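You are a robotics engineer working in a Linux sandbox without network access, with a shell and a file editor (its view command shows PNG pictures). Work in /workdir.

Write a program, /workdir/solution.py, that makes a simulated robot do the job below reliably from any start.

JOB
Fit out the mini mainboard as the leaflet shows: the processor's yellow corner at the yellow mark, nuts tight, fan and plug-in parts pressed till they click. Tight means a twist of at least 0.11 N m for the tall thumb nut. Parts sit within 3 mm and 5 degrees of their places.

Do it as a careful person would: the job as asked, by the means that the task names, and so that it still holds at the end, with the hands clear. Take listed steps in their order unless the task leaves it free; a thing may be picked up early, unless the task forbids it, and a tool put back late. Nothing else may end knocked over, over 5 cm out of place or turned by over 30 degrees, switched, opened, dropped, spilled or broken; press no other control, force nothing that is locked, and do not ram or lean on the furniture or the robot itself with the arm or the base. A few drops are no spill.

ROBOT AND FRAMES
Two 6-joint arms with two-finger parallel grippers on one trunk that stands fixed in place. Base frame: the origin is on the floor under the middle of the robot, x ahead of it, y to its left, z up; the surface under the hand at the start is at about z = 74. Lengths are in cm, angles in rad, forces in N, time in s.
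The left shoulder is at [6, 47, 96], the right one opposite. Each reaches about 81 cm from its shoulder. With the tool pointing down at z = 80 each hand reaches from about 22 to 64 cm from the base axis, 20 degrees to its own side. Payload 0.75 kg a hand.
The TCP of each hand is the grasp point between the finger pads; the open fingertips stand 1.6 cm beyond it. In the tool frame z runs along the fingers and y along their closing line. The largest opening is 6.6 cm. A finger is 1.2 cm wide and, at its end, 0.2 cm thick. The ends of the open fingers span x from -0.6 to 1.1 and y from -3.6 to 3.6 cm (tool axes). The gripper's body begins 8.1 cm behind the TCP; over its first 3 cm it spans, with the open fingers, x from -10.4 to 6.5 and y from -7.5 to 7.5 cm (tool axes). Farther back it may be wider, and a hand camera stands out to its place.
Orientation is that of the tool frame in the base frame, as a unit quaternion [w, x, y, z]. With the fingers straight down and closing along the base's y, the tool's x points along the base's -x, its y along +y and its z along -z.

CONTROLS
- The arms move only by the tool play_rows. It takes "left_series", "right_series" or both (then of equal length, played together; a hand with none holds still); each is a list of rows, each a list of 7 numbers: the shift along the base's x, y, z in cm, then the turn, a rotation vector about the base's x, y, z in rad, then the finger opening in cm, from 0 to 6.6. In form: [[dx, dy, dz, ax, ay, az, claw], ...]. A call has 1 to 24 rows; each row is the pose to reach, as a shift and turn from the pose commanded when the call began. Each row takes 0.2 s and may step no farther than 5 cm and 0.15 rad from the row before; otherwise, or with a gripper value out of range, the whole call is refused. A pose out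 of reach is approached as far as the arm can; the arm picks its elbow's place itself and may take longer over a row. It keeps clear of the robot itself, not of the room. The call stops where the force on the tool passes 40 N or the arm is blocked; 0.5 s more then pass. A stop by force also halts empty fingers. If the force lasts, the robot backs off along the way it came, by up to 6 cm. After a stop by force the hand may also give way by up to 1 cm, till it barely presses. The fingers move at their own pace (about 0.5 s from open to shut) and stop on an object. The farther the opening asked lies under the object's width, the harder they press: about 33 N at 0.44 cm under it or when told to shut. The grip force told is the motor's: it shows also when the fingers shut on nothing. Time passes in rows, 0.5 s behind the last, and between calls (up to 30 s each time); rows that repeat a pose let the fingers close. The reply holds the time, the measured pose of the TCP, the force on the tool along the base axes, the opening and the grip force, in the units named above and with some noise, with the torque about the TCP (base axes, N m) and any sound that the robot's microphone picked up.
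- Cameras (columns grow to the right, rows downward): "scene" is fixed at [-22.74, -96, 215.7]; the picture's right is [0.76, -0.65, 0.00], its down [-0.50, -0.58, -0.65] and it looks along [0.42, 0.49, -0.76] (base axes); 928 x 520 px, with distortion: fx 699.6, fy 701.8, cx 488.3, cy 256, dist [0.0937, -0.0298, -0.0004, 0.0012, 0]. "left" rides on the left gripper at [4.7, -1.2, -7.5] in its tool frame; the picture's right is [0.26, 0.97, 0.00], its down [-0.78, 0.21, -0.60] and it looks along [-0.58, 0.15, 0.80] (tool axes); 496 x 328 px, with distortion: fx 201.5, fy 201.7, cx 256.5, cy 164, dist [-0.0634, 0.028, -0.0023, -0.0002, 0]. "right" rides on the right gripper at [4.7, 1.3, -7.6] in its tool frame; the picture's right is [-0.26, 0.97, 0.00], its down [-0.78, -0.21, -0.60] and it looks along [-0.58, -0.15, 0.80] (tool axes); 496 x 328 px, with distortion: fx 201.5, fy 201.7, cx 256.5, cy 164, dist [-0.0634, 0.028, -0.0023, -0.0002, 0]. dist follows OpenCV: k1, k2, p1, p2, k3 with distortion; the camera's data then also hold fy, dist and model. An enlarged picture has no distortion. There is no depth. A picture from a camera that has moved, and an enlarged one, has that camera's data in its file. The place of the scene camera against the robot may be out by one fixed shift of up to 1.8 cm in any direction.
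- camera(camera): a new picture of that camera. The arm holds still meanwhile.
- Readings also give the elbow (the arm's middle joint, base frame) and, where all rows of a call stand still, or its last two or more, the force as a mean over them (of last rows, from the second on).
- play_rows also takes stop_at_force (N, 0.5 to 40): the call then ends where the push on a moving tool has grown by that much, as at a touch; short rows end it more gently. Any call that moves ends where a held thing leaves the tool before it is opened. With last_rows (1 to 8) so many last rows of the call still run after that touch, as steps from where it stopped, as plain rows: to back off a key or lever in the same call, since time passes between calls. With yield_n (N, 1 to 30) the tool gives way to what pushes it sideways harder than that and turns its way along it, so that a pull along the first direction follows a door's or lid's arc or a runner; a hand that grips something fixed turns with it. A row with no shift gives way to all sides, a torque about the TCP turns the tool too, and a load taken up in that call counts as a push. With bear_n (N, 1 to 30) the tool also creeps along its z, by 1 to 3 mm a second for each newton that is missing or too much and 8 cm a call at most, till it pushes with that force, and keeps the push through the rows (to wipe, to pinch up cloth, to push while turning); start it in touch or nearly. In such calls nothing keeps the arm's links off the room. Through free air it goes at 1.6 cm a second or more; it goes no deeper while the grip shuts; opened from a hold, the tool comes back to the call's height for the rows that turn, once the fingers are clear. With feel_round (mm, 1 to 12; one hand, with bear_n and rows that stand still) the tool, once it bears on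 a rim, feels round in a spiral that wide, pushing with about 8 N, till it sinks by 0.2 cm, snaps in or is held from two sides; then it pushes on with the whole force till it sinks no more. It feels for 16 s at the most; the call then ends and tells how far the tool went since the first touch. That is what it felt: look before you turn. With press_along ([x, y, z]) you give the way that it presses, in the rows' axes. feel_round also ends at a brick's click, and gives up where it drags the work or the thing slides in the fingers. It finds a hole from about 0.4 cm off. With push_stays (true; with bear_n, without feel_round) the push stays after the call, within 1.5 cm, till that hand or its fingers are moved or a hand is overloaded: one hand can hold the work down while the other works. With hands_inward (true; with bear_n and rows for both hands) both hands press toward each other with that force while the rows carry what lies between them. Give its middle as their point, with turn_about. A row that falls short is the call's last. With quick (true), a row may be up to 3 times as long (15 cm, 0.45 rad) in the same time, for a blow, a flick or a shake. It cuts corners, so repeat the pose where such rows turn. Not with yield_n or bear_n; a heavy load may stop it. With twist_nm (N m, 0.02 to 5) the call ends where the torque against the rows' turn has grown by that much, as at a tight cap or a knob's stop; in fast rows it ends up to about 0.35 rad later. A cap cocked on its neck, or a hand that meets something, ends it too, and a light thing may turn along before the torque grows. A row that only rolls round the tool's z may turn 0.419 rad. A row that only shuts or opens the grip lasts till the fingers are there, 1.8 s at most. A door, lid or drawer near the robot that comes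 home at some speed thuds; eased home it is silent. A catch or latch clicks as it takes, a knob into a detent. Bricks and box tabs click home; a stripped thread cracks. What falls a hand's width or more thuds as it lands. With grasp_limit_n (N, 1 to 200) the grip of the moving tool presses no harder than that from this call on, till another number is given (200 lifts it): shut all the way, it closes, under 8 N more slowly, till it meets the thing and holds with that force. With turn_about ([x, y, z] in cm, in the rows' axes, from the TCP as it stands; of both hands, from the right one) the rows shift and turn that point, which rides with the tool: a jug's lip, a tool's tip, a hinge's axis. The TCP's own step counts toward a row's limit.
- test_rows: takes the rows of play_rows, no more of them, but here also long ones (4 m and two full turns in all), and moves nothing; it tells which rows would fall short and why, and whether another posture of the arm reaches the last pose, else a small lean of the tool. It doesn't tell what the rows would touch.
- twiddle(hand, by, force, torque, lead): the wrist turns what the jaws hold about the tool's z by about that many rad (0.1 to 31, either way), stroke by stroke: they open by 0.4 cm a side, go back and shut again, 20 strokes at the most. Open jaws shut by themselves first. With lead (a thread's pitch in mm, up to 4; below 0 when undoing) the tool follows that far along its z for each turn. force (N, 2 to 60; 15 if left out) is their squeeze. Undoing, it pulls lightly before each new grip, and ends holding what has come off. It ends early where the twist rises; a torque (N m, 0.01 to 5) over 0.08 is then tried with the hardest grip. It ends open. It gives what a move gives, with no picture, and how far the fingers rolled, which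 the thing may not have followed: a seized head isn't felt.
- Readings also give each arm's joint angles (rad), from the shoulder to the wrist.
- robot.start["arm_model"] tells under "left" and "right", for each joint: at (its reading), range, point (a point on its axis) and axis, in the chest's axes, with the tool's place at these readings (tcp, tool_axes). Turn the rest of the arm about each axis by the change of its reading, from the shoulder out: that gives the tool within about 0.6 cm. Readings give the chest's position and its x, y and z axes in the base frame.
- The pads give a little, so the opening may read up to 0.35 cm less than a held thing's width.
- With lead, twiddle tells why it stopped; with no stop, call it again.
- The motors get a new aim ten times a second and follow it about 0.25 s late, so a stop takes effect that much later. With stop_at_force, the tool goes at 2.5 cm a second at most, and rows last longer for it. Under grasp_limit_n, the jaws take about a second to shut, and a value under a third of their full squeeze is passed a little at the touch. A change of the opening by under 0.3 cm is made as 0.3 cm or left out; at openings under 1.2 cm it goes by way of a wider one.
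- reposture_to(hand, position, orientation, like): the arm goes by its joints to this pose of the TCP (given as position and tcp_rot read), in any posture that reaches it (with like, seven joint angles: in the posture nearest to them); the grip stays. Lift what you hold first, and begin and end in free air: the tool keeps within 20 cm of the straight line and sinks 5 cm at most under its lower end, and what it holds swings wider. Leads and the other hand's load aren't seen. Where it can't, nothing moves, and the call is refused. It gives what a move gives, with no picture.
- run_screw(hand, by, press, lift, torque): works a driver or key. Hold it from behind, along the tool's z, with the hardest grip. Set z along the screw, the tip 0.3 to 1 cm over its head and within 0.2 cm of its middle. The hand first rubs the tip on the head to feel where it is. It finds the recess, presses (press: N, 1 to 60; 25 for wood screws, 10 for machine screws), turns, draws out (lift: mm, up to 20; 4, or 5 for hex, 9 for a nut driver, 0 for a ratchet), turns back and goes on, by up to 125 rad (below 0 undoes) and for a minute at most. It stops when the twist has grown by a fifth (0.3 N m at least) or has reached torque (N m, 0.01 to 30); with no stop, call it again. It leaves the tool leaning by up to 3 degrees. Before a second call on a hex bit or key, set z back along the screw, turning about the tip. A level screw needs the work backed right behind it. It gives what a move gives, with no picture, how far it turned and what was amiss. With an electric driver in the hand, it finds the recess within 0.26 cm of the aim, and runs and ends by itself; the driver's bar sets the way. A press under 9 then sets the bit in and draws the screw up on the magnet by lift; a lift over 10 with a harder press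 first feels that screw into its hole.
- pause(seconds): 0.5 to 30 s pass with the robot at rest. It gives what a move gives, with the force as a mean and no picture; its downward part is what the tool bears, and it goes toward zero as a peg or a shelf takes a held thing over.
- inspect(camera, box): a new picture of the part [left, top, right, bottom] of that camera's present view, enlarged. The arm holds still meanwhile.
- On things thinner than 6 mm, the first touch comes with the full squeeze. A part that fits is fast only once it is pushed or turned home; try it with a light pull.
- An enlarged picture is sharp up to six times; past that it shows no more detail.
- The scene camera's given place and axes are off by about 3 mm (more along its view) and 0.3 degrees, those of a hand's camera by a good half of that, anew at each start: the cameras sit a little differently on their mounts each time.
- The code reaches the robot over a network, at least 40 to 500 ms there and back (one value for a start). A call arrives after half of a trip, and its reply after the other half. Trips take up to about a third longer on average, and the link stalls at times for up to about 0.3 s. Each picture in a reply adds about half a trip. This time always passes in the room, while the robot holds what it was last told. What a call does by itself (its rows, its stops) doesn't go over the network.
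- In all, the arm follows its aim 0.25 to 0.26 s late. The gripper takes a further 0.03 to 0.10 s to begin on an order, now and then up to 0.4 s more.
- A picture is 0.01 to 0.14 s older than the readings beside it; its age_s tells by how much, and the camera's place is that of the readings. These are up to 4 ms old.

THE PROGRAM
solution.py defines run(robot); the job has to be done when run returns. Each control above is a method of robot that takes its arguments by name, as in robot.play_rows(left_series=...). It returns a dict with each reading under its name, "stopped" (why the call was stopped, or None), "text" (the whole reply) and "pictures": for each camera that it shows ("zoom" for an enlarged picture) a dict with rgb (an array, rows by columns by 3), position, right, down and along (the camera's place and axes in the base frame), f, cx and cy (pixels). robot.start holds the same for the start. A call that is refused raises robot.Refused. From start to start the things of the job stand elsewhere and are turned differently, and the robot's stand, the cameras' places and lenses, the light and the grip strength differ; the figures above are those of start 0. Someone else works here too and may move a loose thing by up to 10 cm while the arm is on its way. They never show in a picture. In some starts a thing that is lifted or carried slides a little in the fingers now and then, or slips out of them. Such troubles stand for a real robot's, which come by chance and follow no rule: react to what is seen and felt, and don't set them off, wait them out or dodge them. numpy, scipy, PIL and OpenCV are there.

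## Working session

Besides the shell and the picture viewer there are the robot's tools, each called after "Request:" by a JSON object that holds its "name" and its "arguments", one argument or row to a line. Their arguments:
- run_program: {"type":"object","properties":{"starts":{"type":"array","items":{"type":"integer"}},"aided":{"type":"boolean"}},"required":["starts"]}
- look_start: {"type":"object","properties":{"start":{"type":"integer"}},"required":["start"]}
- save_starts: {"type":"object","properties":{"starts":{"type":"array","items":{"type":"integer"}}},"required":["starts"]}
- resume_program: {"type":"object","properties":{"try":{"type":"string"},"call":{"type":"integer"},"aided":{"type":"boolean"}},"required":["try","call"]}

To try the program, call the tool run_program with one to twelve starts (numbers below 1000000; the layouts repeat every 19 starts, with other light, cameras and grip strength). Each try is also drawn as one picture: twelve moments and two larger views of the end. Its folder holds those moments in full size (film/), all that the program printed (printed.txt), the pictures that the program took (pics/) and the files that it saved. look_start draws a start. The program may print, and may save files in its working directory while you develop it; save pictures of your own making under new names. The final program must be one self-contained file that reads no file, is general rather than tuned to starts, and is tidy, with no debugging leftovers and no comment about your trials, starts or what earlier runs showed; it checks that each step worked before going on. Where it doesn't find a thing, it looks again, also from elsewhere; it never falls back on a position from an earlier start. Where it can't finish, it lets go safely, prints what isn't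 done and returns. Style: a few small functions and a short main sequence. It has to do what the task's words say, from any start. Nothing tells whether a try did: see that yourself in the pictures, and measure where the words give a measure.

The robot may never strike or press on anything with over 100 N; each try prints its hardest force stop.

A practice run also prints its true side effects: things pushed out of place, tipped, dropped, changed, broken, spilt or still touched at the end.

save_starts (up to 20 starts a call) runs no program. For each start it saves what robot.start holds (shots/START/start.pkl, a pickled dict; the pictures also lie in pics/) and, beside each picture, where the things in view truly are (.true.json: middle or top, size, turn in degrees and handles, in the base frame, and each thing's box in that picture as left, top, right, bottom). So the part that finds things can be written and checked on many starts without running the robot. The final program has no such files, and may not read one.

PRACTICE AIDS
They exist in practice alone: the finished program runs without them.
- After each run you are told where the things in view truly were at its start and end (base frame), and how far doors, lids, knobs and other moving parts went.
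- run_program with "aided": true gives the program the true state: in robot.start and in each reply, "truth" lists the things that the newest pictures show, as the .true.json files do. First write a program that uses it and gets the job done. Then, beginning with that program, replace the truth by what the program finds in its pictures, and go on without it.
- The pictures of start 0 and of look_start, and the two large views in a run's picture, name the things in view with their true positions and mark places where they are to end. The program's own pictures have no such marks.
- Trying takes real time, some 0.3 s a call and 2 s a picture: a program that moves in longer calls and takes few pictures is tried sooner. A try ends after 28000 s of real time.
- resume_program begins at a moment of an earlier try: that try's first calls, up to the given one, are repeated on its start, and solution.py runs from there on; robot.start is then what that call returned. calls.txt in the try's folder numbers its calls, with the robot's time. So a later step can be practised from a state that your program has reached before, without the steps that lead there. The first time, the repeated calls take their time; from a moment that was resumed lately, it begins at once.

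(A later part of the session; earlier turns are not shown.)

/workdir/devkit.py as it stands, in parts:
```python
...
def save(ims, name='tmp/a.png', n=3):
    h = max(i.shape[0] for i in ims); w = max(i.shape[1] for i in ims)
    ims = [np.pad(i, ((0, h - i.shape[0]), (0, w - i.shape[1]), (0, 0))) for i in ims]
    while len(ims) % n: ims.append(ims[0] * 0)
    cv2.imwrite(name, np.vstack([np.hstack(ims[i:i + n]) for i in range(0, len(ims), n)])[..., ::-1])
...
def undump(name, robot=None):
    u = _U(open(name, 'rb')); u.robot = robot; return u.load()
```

```bash
cd /workdir && cat build.py devkit.py ecal.py ekit.py e22.py
```

```text
import sys,glob
parts=[open(f).read() for f in sorted(glob.glob('/workdir/src/[0-9]*.py'))]
core=''.join(p.rstrip('\n')+'\n\n\n' for p in parts).rstrip('\n')+'\n'
open('/workdir/core.py','w').write(core)
extra=''.join('\n\n'+open(f).read() for f in (['/workdir/devkit.py']+sys.argv[1:] if sys.argv[1:] else []))
open('/workdir/solution.py','w').write(core+extra)
import pickle as _pk, sys as _sys, time as _time, os as _os, re as _re
np.set_printoptions(suppress=True, linewidth=200, precision=2)
NAMES = {'green mainboard': 'board', 'processor': 'processor', 'low cooler': 'cooler', 'orange spacer': 'spacer', 'tall thumb nut': 'nut',
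         'red memory module': 'memory', 'small fan': 'fan', 'blue drive': 'drive', 'gold heat sink': 'heat sink', 'purple radio module': 'radio', 'memory rest': 'memory rack'}
class Proxy:
    def __init__(s, robot, n=0):
        s.r, s.n, s.start, s.Refused, s.truth, s.log = robot, n, robot.start, robot.Refused, robot.start.get('truth'), []
    def __getattr__(s, name):
        f = getattr(s.r, name)
        def call(**kw):
            r = f(**kw); s.n += 1
            if r.get('truth'): s.truth = r['truth']
            s.log.append((s.n, name, kw, {k: v for k, v in r.items() if k != 'pictures'}))
            return r
        return call
def extra(reply):
    return ' | '.join(l for l in reply['text'].split('\n') if not _re.match(r'(left_|right_|chest |time)', l) and l.strip())[:400]
def true_pose(t):
    return pose([*t['centre'][:2], t['foot_top_z'][0]], Z * np.radians(t['yaw']))
def truth_of(robot, kind):
    return [t for t in robot.truth if NAMES.get(t['name']) == kind]
def draw(view, solids, T, around=(), s=1, im=None, col=(255, 0, 255)):
    if im is None: im = cv2.resize(np.clip(view.rgb * 150, 0, 255).astype('uint8'), None, fx=s, fy=s, interpolation=cv2.INTER_CUBIC)
    rows, px, ac, a, b = outline(view, solids, T, around)
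    for p in (px + .5) * s - .5: cv2.circle(im, (int(p[0] * 16), int(p[1] * 16)), 10, col, -1, cv2.LINE_AA, 4)
    return im
def save(ims, name='tmp/a.png', n=3):
    h = max(i.shape[0] for i in ims); w = max(i.shape[1] for i in ims)
    ims = [np.pad(i, ((0, h - i.shape[0]), (0, w - i.shape[1]), (0, 0))) for i in ims]
    while len(ims) % n: ims.append(ims[0] * 0)
    cv2.imwrite(name, np.vstack([np.hstack(ims[i:i + n]) for i in range(0, len(ims), n)])[..., ::-1])
def raw(view): return np.clip(view.rgb * 150, 0, 255).astype('uint8')
class _P(_pk.Pickler):
    def persistent_id(s, o):
        if isinstance(o, Proxy): return 'robot'
        if isinstance(o, type) and globals().get(o.__name__) is o and o.__module__ == Proxy.__module__: return o.__name__
class _U(_pk.Unpickler):
    robot = None
    def persistent_load(s, i): return s.robot if i == 'robot' else globals()[i]
def dump(o, name):
    with open(name, 'wb') as f: _P(f).dump(o)
def undump(name, robot=None):
    u = _U(open(name, 'rb')); u.robot = robot; return u.load()
def spread_about(T, pivot, shift, turn):
    """doubt of a thing at T when the viewer is shifted/turned about pivot"""
    A = inv(T) @ pivot; R = A[:3, :3]; S = np.zeros((6, 6))
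    S[:3, :3] = R * shift; S[3:, 3:] = R * turn; S[:3, 3:] = np.cross(A[:3, 3], R.T).T * turn
    return S
def corners(solids, T): return apply(T, np.vstack([s.corners for s in solids]))
def aimed(hand, target, yaw, lean, dist):
    T = upright((0, 0, 0), yaw, lean); eye = T @ hand.mount
    look = unit(eye[:3, 2] - .3 * eye[:3, 1])
    return shifted(T, target - look * dist - eye[:3, 3])
def calibrate(robot):
    hands = [Hand(robot, s) for s in ('left', 'right')]
    board = true_pose(truth_of(robot, 'board')[0]); sightings = []
    park = {h: upright([36, 34 * np.sign(SHOULDERS[h.side][1]), 92]) for h in hands}
    for h in hands: h.swing(park[h])
    for h in hands:
        h.white = bench_grey(h.look().rgb * h.white); sh = fit_mount(h); print(h.side, 'white', h.white, 'fingers', round(sh, 2), offset(h.given_mount, h.mount) * [1, 1, 1, 57, 57, 57])
        az = np.arctan2(*(board[:3, 3] - SHOULDERS[h.side])[1::-1]); first = True
        for dyaw, lean, dist in ((0, .2, 27), (.7, .1, 24), (-.7, .1, 24), (-.5, .3, 20), (.4, .3, 20), (0, 0, 19), (1.3, -.1, 21), (-1.3, -.1, 21)):
            T = aimed(h, board[:3, 3] + Z, az + dyaw, lean, dist)
            T[2, 3] = max(T[2, 3], 83)
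            while h.joints(T)[1] > 1.05: T = shifted(T, [-np.cos(az), -np.sin(az), 0])
            h.swing(T); v = h.look(corners(BOARD[:1], board))
            n = len([s for s in sightings if s[0] is h])
            B, sh = fit(BOARD, board, spread_about(board, h.pose, *((.9, .05), (.4, .02))[n > 1]), [v], [(BENCH[0], board)], rounds=6)
            if sh > .5: sightings.append((h, v.q, inv(h.pose) @ B))
            board, res = fit_offsets(hands, sightings, board); print(round(sh, 2), end=' ')
        h.swing(park[h])
    print('\nboard', board[:3, 3], [np.degrees(h.offsets) for h in hands]); print(np.sqrt((res ** 2).mean(0)) * [.6, .6, .6, 4, 4, 4], 'mm mrad')
    return hands, board, park, sightings
IMS = []
def settle(h, T, tol=.08, tries=5, back=.8):
    bias = np.zeros(3)
    for k in range(tries):
        h.go(shifted(T, bias), .5); e = h.pose[:3, 3] - T[:3, 3]
        if np.abs(e).max() < tol or k == tries - 1: break
        bias = bias - e * .5; h.go(shifted(T, bias + Z * back))
    return e, k
def grasp(yaw, lean, low, top):
    """tool pose in the part's frame"""
    F = upright((0, 0, 0), yaw, lean); tip = low + .5 * abs(np.sin(lean))
    at = np.r_[F[:2, 2] / np.cos(lean) * (top - tip) / 2, tip]
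    return shifted(F, at - F[:3, 2] * 1.44) @ inv(FINGERS)
def reachable(h, T):
    q = h.joints(T); return q[1] < 1.15 and q[2] > .35 and abs(q[3]) < 2.5 and .2 < q[4] < 2.1 and abs(q[5]) < 2.95
def choose(h, poses, yaws, low, top, leans=(0, .15, .3, .45, .6)):
    best = None
    for lean in leans:
        for sg in (1, -1):
            for yaw in yaws:
                G = grasp(yaw, lean * sg, low, top)
                if all(reachable(h, P @ G) and reachable(h, shifted(P @ G, Z * 5)) for P in poses):
                    c = lean + .02 * sum(abs(h.joints(P @ G)[5]) for P in poses)
                    if best is None or c < best[0]: best = c, G, yaw, lean * sg
    print('grasp', best[2:]); return best[1]
def sight(h, shape, T, spread, around=(), rounds=4, frame=None, covers=(), show=True):
    v = h.look(corners(shape, T) if frame is None else frame); v.covers += covers
    if callable(spread): spread = spread()
    T2, sh = fit(shape, T, spread, [v], around, rounds)
    if show: IMS.append(draw(v, shape, T2, around))
    return T2, sh
def hide(shape, grow=1.04): return [Solid(s.middle + (s.corners - s.middle) * grow) for s in shape]
def pick(h, kind, P, G, opening, limit=200):
    S = SHAPES[kind]; h.opening = opening
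    h.swing(shifted(P @ G, Z * 9)); h.grip(min(opening + 2, OPEN)); h.go(shifted(P @ G, Z * 3))
    P2, sh = sight(h, S, P, np.array([.4, .4, .05, .003, .003, .03]), [BENCH], 5); print('seen', round(sh, 2), offset(P, P2) * [1, 1, 1, 57, 57, 57])
    if kind in ('spacer', 'nut'): P2 = pose(P2[:3, 3], P[:3, :3])
    h.grip(opening); h.go(shifted(P2 @ G, Z * 1.5), 1); print('settle', settle(h, P2 @ G))
    h.grip(0, grasp_limit_n=limit); held = inv(h.pose) @ P2; print('width', h.width, h.reply[h.side + '_grasp_force'])
    h.go(shifted(P2 @ G, Z * 6), 1.5)
    return measure(h, kind, held, [BENCH])
def measure(h, kind, held, around, spread=(.12, .1, .1, .02, .04, .02)):
    S = SHAPES[kind]; v = h.look(corners(S, h.pose @ held)); P = h.pose @ held
    A = pose((0, 0, 1), np.eye(3)); R = inv(held)[:3, :3]; M = np.zeros((6, 6)); M[:3, :3] = R; M[3:, 3:] = R
    M[:3, 3:] = np.cross(apply(inv(held), Z * 1.2), R.T).T
    P2, sh = fit(S, P, M * spread, [v], around, 4); IMS.append(draw(v, S, P2, around))
    new = inv(h.pose) @ P2; print('held', round(sh, 2), 'moved', (new[:3, 3] - held[:3, 3]), Rotation.from_matrix(new[:3, :3] @ held[:3, :3].T).as_rotvec() * 57)
    return new
def board_near(h, board, spot, held=(), placed=()):
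    frame = apply(board, spot + np.array([[i * 4.5, j * 4.5, 0] for i, j in CORNERS]))
    B, sh = sight(h, BOARD, board, lambda: spread_about(board, h.pose, .15, .006), [(BENCH[0], board), *placed], 4, frame, list(held))
    print('board', round(sh, 2), apply(inv(board) @ B, spot) - spot, offset(board, B)[3:] * 57); return B
def where(h, held, goal): return offset(goal, h.pose @ held) * [10, 10, 10, 57, 57, 57]
def jac(h):
    T = h.true(h.q); return np.array([np.r_[(U[:3, 3] - T[:3, 3]) / 100, Rotation.from_matrix(U[:3, :3] @ T[:3, :3].T).as_rotvec()] / 1e-5 for U in (h.true(h.q + d) for d in np.eye(6) * 1e-5)])
REC = []
def rec(h):
    r = h.reply; REC.append((inverse(h.side, h.aim) - h.q, jac(h) @ np.r_[h.force, r[h.side + '_torque']], h.q))
def axes(h, T):
    r = unit((T[:3, 3] - WRIST * T[:3, 2] - SHOULDERS[h.side]) * (1, 1, 0)); return np.array([r, np.cross(Z, r), Z])
def line_up(h, T, tol=.025, tries=8):
    A = axes(h, T); bias = 0; h.go(T, .5)
    for k in range(tries):
        e = A[1] @ (h.pose[:3, 3] - T[:3, 3])
        if abs(e) < tol: break
        if k: bias -= .4 * e
        h.play([h.joints(shifted(T, A[1] * bias + (A[1] + Z) * .6 * f)) for f in [1, 1, *np.linspace(1, 0, 6)[1:]]])
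    return k
def sounds(h): return [l for l in h.reply['text'].split('\n') if 'sound' in l.lower() or 'click' in l.lower()] or ''
def down(h, T, steps=3):
    """like go, but keeps the joints that only turn the arm's plane where they are"""
    q0, q1 = h.wanted.copy(), h.joints(T); q1[[0, 3, 5]] = q0[[0, 3, 5]] = h.q[[0, 3, 5]]
    return h.play([q0 + (q1 - q0) * (k + 1) / steps for k in range(steps)])
KJ = np.array([200, 200, 235, 45, 105, 25.])
def push(h, F, rows=3):
    T = forward(h.side, h.q + lag(h.q, 0 * h.q) + jac(h)[:, :3] @ F / KJ); d = offset(h.aim, T)
    return h.send([nudged(h.aim, d * min(1, (k + 1) / 2)) for k in range(rows + 1)])
def heard(h): return [l for l in h.reply['text'].split('\n') if 'heard' in l]
def watch_pose(h, target):
    way = unit((target - SHOULDERS[h.side]) * (1, 1, 0))
    return aimed(h, target, np.arctan2(way[1], way[0]), .6, 37)
BODY = [box(5.25, 0, 1.5, 3, -9.2, -6.8), box(0, 0, 2.6, 7.5, -10.5, -8.1), box(-4, 0, 6.5, 5, -14, -10.5), box(0, 0, 3, 4, -24, -10.5)]
class W: pass
def mounted(w): return [(S, w.board @ T) for S, T in w.mounted]
def register(h, w, frames, covers):
    views = [h.look(f) for f in frames]
    for v in views: v.covers += covers
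    B, sh = fit(BOARD, w.board, spread_about(w.board, h.pose, .15, .008), views, [(BENCH[0], w.board), *mounted(w)], 4)
    for v in views: del v.covers[1:]
    return views, B, sh
def relate(h, o, w, kind, held, goal, show=True):
    S = SHAPES[kind]; P = h.pose @ held
    near = np.vstack([corners(S, P), corners(S, w.board @ goal)])
    wide = apply(w.board, goal[:3, 3] + np.array([[i * 6, j * 6, 0] for i, j in CORNERS]))
    own, B, sh = register(h, w, (wide, near), [(hide(S, 1.1), P)]); d = apply(inv(w.board) @ B, goal[:3, 3]) - goal[:3, 3]; w.board = B
    P = h.pose @ held; gripper = [(finger_shape(h.width, .06, None), h.pose), (BODY, h.pose)]
    far, B2, sh2 = register(o, w, (wide, near), [(hide(S, 1.1), P), *gripper])
    for v in far: v.T = B @ inv(B2) @ v.T; v.covers += gripper
    R = inv(held)[:3, :3]; M = np.zeros((6, 6)); M[:3, :3] = R; M[3:, 3:] = R; M[:3, 3:] = np.cross(apply(inv(held), Z * 1.2), R.T).T
    around = [(BOARD, B), (BENCH[0], B), *mounted(w)]
    P2, sh3 = fit(S, P, M * (.15, .06, .15, .012, .04, .012), [own[1], far[1]], around, 4); new = inv(h.pose) @ P2
    if show: IMS.extend([draw(own[1], S, P2, around), draw(far[1], S, P2, around), draw(far[0], BOARD, B, [(BENCH[0], B), (hide(S), P2), *mounted(w)])])
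    print('relate', np.round([sh, sh2, sh3], 2), 'board', d, 'held', new[:3, 3] - held[:3, 3], Rotation.from_matrix(new[:3, :3] @ held[:3, :3].T).as_rotvec() * 57)
    return new
def carry(h, o, w, held, goal, above, park):
    T = w.board @ goal @ inv(held)
    h.go(shifted(h.pose, Z * 5)); h.swing(shifted(T, Z * (above + 5))); o.swing(watch_pose(o, apply(w.board, goal[:3, 3]))); h.go(shifted(T, Z * above), 1)
def pecks(h, o, w, kind, held, goal, top, inside, tries=8):
    """top: height of the rim over the seat; inside: counts as in below this"""
    rng = np.random.default_rng(1)
    for k in range(tries):
        if k % 3 == 0:
            if k: h.go(shifted(w.board @ goal @ inv(held), Z * (top + 1)))
            held = relate(h, o, w, kind, held, goal, k == 0)
        G = w.board @ goal; T = G @ inv(held); A = axes(h, T)
        err = lambda: A @ ((h.pose @ held)[:3, 3] - G[:3, 3]) * 10
        T = shifted(T, rng.normal(size=2) @ A[:2] * .04 * (k % 3 > 0))
        n = line_up(h, shifted(T, Z * (top + .45) - A[0] * .13), .03); a = err()
        down(h, shifted(T, Z * (inside - .2) + A[0] * .03), 4); print('  peck', n, a, err(), where(h, held, G)[3:], A @ h.force, heard(h))
        if err()[2] < inside * 10: return held
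    print('FAILED'); return held
def press(h, w, held, goal, forces):
    G = w.board @ goal
    for f in forces:
        push(h, -Z * f); print('  press', f, where(h, held, G), h.force, heard(h), (inverse(h.side, h.aim) - h.q) * 1000, jac(h) @ np.r_[h.force, h.reply[h.side + '_torque']], h.reply['stopped'] or '')
        if heard(h) or h.reply['stopped']: break
    push(h, -Z * 0)
def release(h, w, kind, goal, opening, up=4):
    h.grip(opening); h.wanted = h.q; h.go(shifted(h.pose, Z * up), 1.5); w.mounted.append((SHAPES[kind], goal))
def command(h): return inverse(h.side, h.aim)
def drive(h, qs): return h.send([forward(h.side, q) for q in qs])
def slopes(h, held):
    T = h.pose @ held
    return np.array([np.r_[U[:3, 3] - T[:3, 3], Rotation.from_matrix(U[:3, :3] @ T[:3, :3].T).as_rotvec()[2]] for U in (h.true(h.q + d) @ held for d in np.eye(6) * 1e-5)]).T * 1e5
def steer(h, held, G):
    T = h.pose @ held; e = np.r_[G[:3, 3] - T[:3, 3], Rotation.from_matrix(G[:3, :3] @ T[:3, :3].T).as_rotvec()[2]]
    d = np.zeros(6); d[[1, 3, 4, 5]] = np.linalg.solve(slopes(h, held)[:, [1, 3, 4, 5]], e); return d
WR = np.array([0, 0, 0, 1, 1, 1.])
def fine(h, held, G, reach, tol=.02, tries=6):
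    bias = np.zeros(6)
    for k in range(tries):
        d = steer(h, held, G) * WR; e = slopes(h, held) @ d; print('     fine', k, e[:2] * 10, round(e[3] * reach * 10, 2), d[3:] * 1000)
        if max(np.linalg.norm(e[:2]), abs(e[3]) * reach) < tol: break
        if k: bias += .7 * d
        q = h.q + d; c = np.where(WR, q + lag(q, WR) + bias, command(h))
        drive(h, [c - WR * .02 * f for f in (1, 1, .66, .33, 0)])
def pecks2(h, o, w, kind, held, goal, top, inside, reach, tries=4):
    for k in range(tries):
        if k % 2 == 0:
            if k: h.wanted = h.q; h.go(shifted(w.board @ goal @ inv(held), Z * (top + 1)))
            held = relate(h, o, w, kind, held, goal, k == 0)
        G = w.board @ goal; T = G @ inv(held); A = axes(h, T); rimG = shifted(G, Z * (inside + .1))
        err = lambda: where(h, held, G)
        q = h.joints(rimG @ inv(held)); q[1] -= (top - inside + .4) / -slopes(h, held)[2, 1]
        h.wanted = h.q; h.go(h.true(q), .5); fine(h, held, rimG, reach); a = err()
        c = command(h); q = h.q + steer(h, held, shifted(rimG, -Z * .3)); end = c.copy(); end[1] = q[1] + lag(q, np.ones(6))[1]; c[1] = h.q[1] + lag(q, np.ones(6))[1]
        drive(h, [c + (end - c) * f for f in (.25, .5, .75, 1)]); print('  peck', a, err(), A @ h.force, heard(h))
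        if err()[2] < inside * 10: return held
    print('FAILED'); return held
def tuck(h, o, w, kind, held, goal, top, inside, half, drop, tries=3):
    for k in range(tries):
        if k: h.wanted = h.q; h.go(shifted(w.board @ goal @ inv(held), Z * (top + 1)))
        held = relate(h, o, w, kind, held, goal, k == 0)
        G = w.board @ goal; A = axes(h, G @ inv(held)); s = np.sign(A[0] @ G[:3, :2]) * (np.array(drop) > 0)
        tilt = s * drop / (2 * np.array(half)); at = lambda along, z, f: G @ pose((*(s * along), z), f * np.array([-tilt[1], tilt[0], 0])) @ inv(held)
        err = lambda: where(h, held, G)
        h.go(at(-.17, top + .6, 1), .5); a = err(); h.go(at(-.17, top - .25, 1), .25); b = err(); f1 = h.force
        h.go(at(.17, top - .3, 1), .08); c = err(); f2 = h.force; peek(h, o, w, held, goal); h.go(at(.05, inside - .3, 0), .15)
        if k == 0: peek(h, o, w, held, goal)
        print('  tuck', s, '\n    ', a, '\n    ', b, f1, '\n    ', c, f2, '\n    ', err(), h.force, heard(h))
        press(h, w, held, goal, [8, 14, 18, 22, 26, 30, 34]); peek(h, o, w, held, goal); save(IMS[-6:], 'o.png', 2)
        new = relate(h, o, w, kind, held, goal); print(where(h, new, w.board @ goal)); return held
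def peek(h, o, w, held, goal):
    for e in (-6.6, 6.6):
        v = o.look(apply(w.board @ goal, np.array([[i * .5, e + j * .5, .6] for i, j in CORNERS]))); IMS.append(np.clip(raw(v).astype(float) ** .6 * 10, 0, 255).astype('uint8'))
def tile(h, box):
    picture = h.robot.inspect(camera=h.side, box=box)['pictures']['zoom']
    q = inverse(h.side, camera_pose(picture) @ inv(h.given_mount))
    return dict(side=h.side, q=q, width=h.width, picture={k: picture[k] for k in ('rgb', 'f', 'cx', 'cy')})
def run(robot):
    robot = Proxy(robot); shots = []; truth = {}
    def gather():
        for t in robot.truth: truth[t['name'], tuple(t['centre'])] = t
    gather()
    hands = [Hand(robot, s) for s in ('left', 'right')]
    for h, s in zip(hands, (1, -1)): h.swing(upright([30, 30 * s, 108], -.26 * s, -.1))
    for h, s in zip(hands, (1, -1)):
        for x, lean in ((30, -.1), (36, .2), (40, .5)):
            if x > 30: h.swing(upright([x, 30 * s, 108], 0, lean) @ pose(turn=Z * .26 * s))
            for b in ([0, 0, 496, 328], [0, 0, 198, 131], [149, 0, 347, 131], [298, 0, 496, 131]): shots.append(tile(h, b)); gather()
        h.swing(upright([30, 30 * s, 108], 0, -.1))
    board = true_pose([t for t in truth.values() if 'mainboard' in t['name']][0]); sightings = []
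    for h, s in zip(hands, (1, -1)):
        h.white = bench_grey(shots[0 if s > 0 else 12]['picture']['rgb']); sh = fit_mount(h); print(h.side, 'fingers', round(sh, 2), offset(h.given_mount, h.mount)[:3], end=' ')
        az = np.arctan2(*(board[:3, 3] - SHOULDERS[h.side])[1::-1])
        for dyaw, lean, dist in ((0, .2, 27), (.7, .1, 24), (-.7, .1, 24), (-.5, .3, 20), (.4, .3, 20), (0, 0, 19), (1.3, -.1, 21), (-1.3, -.1, 21)):
            T = aimed(h, board[:3, 3] + Z, az + dyaw, lean, dist)
            T[2, 3] = max(T[2, 3], 84)
            while h.joints(T)[1] > 1.05: T = shifted(T, [-np.cos(az), -np.sin(az), 0])
            h.swing(T); v = h.look(corners(BOARD[:1], board))
            n = len([s for s in sightings if s[0] is h])
            B, sh = fit(BOARD, board, spread_about(board, h.pose, *((.9, .05), (.4, .02))[n > 1]), [v], [(BENCH[0], board)], rounds=6)
            if sh > .5: sightings.append((h, v.q, inv(h.pose) @ B))
            board, res = fit_offsets(hands, sightings, board); print(round(sh, 2), end=' ')
            shots.append(dict(side=h.side, q=v.q, width=h.width, cal=1, picture=dict(rgb=np.rint(v.rgb * h.white).astype('uint8'), f=v.f, cx=v.centre[0] + .5, cy=v.centre[1] + .5)))
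        h.swing(upright([30, 30 * s, 108], 0, -.1))
    print('\nboard', board[:3, 3], np.sqrt((res ** 2).mean(0)) * [.6, .6, .6, 4, 4, 4])
    dump((hands, board, shots, list(truth.values())), 'survey.pkl')
```

```bash
cd /workdir && cat > t30.py <<'E'
exec(open('core.py').read()); exec(open('devkit.py').read())
import sys
hands, board, shots, truth = undump(sys.argv[1]+'/survey.pkl')
ims=[s['picture']['rgb'] for s in shots[:24]]
save([cv2.resize(i,None,fx=.8,fy=.8,interpolation=cv2.INTER_AREA) for i in ims],'tmp/a.png',4)
for t in truth: print(t['name'], t['centre'], t.get('size'), t['yaw'], t['foot_top_z'])
E
python3 t30.py runs/044_start19; cat e19.py | head -30; cat e17.py | head -60
```

```text
green mainboard [45.4, -2.4, 76.0] [18.6, 18.6, 4.0] -87.0 [74.0, 78.0]
processor [36.8, 12.5, 75.7] [3.8, 3.8, 0.6] -75.0 [75.4, 76.0]
low cooler [48.9, 21.4, 75.5] [8.9, 8.8, 3.0] 1.0 [74.0, 77.0]
orange spacer [52.4, 13.3, 74.6] [1.2, 1.2, 1.2] 4.0 [74.0, 75.2]
orange spacer [44.5, 14.1, 74.6] [1.2, 1.2, 1.2] 160.0 [74.0, 75.2]
orange spacer [50.1, 31.3, 74.6] [1.2, 1.2, 1.2] -96.0 [74.0, 75.2]
orange spacer [52.1, 34.7, 74.6] [1.2, 1.2, 1.2] -126.0 [74.0, 75.2]
tall thumb nut [58.9, -12.7, 75.0] [2.0, 2.0, 3.3] -123.0 [73.7, 76.3]
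tall thumb nut [50.6, -18.7, 75.0] [2.0, 2.0, 3.3] -22.0 [74.0, 76.0]
tall thumb nut [54.3, -30.1, 75.3] [2.0, 2.0, 3.3] -173.0 [74.0, 76.5]
tall thumb nut [70.3, -39.2, 75.0] [2.0, 2.0, 3.3] 154.0 [74.0, 76.0]
red memory module [40.1, -20.2, 76.2] [0.7, 13.3, 3.3] -93.0 [74.6, 77.9]
red memory module [39.9, -24.4, 76.2] [0.7, 13.3, 3.3] -93.0 [74.6, 77.9]
small fan [36.4, 24.2, 74.6] [5.0, 5.0, 1.2] -43.0 [74.0, 75.2]
blue drive [39.4, -34.9, 74.6] [8.0, 2.2, 1.2] -149.0 [74.0, 75.2]
gold heat sink [50.4, -34.9, 74.8] [2.6, 2.6, 1.7] -109.0 [74.0, 75.7]
def tip_press(h, w, goal, top, G):
    T = w.board @ goal @ G; tip = apply(FINGERS, Z * 1.44)
    low = 0.5 * np.sqrt(1 - T[2, 2] ** 2); edge = apply(T, tip) - unit(T[:3, 0]) * .5 * np.sign(T[2, 0]) * (abs(T[2, 0]) > .05)
    T = shifted(T, apply(w.board @ goal, Z * top) - edge)
    h.go(shifted(T, Z * 1.5), 1); h.grip(0); print('tip', line_up(h, shifted(T, Z * .7), .06), offset(T, h.pose) * 10); down(h, shifted(T, Z * .05))
    for f in (8, 14, 20, 26, 32, 38):
        push(h, -Z * f, 2); print('  press', f, (h.pose[:3, 3] - T[:3, 3]) * 10, h.force, heard(h), (inverse(h.side, h.aim) - h.q) * 1000, h.reply['stopped'] or '')
        if heard(h) or h.reply['stopped']: break
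    push(h, 0 * Z); h.wanted = h.q; h.go(shifted(h.pose, Z * 4))
def run(robot):
    robot = Proxy(robot, 337)
    (L, R), w, park, n = undump('/workdir/runs/036_start4/state.pkl', robot); h, o = R, L; two = np.array([0, np.pi])
    for at, x in (((36.1, -8.6), SLOTS[0]), ((36.4, -12.8), SLOTS[1])):
        P = pose((*at, 74.6), Z * np.radians(-85)); goal = pose((x, .8, 1.5)); kind = 'memory'
        G = choose(h, [P, w.board @ goal], two + np.pi / 2, 1.9, 3.1)
        o.swing(park[o]); held = pick(h, kind, P, G, 1.8)
        carry(h, o, w, held, goal, 1.8, park)
        held = tuck(h, o, w, kind, held, goal, .55, .35, (.1, 6.65), (0, .4)); release(h, w, kind, goal, 1.4, 2.5)
        if not any('snap' in l[3].get('text', '') for l in robot.log[-25:]): tip_press(h, w, goal, 3.3, G)
    print('call', robot.n)
    save([i for k, i in enumerate(IMS)], 'o.png', 4); IMS.clear()
def run(robot):
    robot = Proxy(robot, 268)
    (L, R), w, park, n, G, goal = undump('/workdir/runs/030_start4/state.pkl', robot); h, o = R, L
    S = SHAPES['nut']; P = w.board @ goal @ pose(Z * .45)
    def height():
        views, B, sh = register(o, w, [apply(w.board, goal[:3, 3] + np.array([[i * 6, j * 6, 0] for i, j in CORNERS])), corners(S, P)], [(hide(S, 1.1), P), (finger_shape(h.width, .06, None), h.pose)])
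        views[1].covers += [(finger_shape(h.width, .06, None), h.pose)]
        U, sh = fit(S, B @ goal @ pose(Z * .2), np.array([.03, .03, .2, .02, .02, 0]), views[1:], [(BOARD, B), (BENCH[0], B), *mounted(w)], 4)
        IMS.append(draw(views[1], S, U, [(BOARD, B), *mounted(w)])); print('   height', round(sh, 2), round(offset(B @ goal, U)[2] * 10, 2), 'board', offset(w.board, B)[[0,1,5]] * [10,10,57])
    err = lambda: (h.pose[:3, 3] - (P @ G)[:3, 3]) * 10
    def roll(by, step=.4, still=0, **how):
        n = int(abs(by) / step) + 1; h.send([h.aim @ pose(turn=Z * by * min(k + 1, n) / n) for k in range(n + still)], **how)
        if h.reply['stopped']: h.aim = h.read
        return f"q6 {h.q[5]:.3f} lag {(inverse(h.side, h.aim) - h.q)[5] * 1000:.0f} tq {h.reply['right_torque'][2]} {h.reply['stopped']} {h.reply.get('heard')} err {err()} w {h.width} g {h.reply['right_grasp_force']}"
    h.go(shifted(h.pose, Z * 6)); az = np.arctan2(*(P[:3, 3] - SHOULDERS[h.side])[1::-1]); N = pose(P[:3, 3]); sunk = 0
    for k, (lean, half, step) in enumerate([(-.5, 1.1, .14)] * 3 + [(-.5, 1.1, .07)] * 2 + [(-.75, .8, .14)] * 3 + [(-.25, 1.2, .14)] * 3):
        at = lambda a: shifted(N, -Z * sunk) @ grasp(az + np.pi + a, lean, 2.4, 3.3) if 0 else shifted(N, -Z * sunk) @ grasp(az + a, -lean, 2.4, 3.3)
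        if k in (0, 5, 8):
            h.grip(3.2); h.go(shifted(h.pose, Z * 4)); h.swing(shifted(at(half), Z * 4)); h.go(shifted(at(half), Z * 1.5)); print('settle', settle(h, at(half), .1), h.q)
        h.grip(0, grasp_limit_n=200); out = []
        angles = np.linspace(half, -half, int(2 * half / step) + 2)
        for part in np.array_split(angles[1:], 4 if k % 3 == 0 else 1):
            h.play([h.joints(at(a)) for a in part]); out.append(f"{(h.pose[:3, 3] - at(part[-1])[:3, 3]) * 10} F {h.force} tq {h.reply['right_torque'][2]} w {h.width} {h.reply['stopped'] or ''}")
        sunk += 2 * half * .07 / 6.283
        h.grip(3.2); h.play([h.joints(at(a)) for a in np.linspace(-half, half, int(2 * half / .14) + 2)[1:]])
        print(k, lean, '\n   '.join(out), '\n   back', (h.pose[:3, 3] - at(half)[:3, 3]) * 10, round(h.reply['time']))
        if k in (2, 4, 7, 10): height()
    save(IMS, 'o.png', 2)
```

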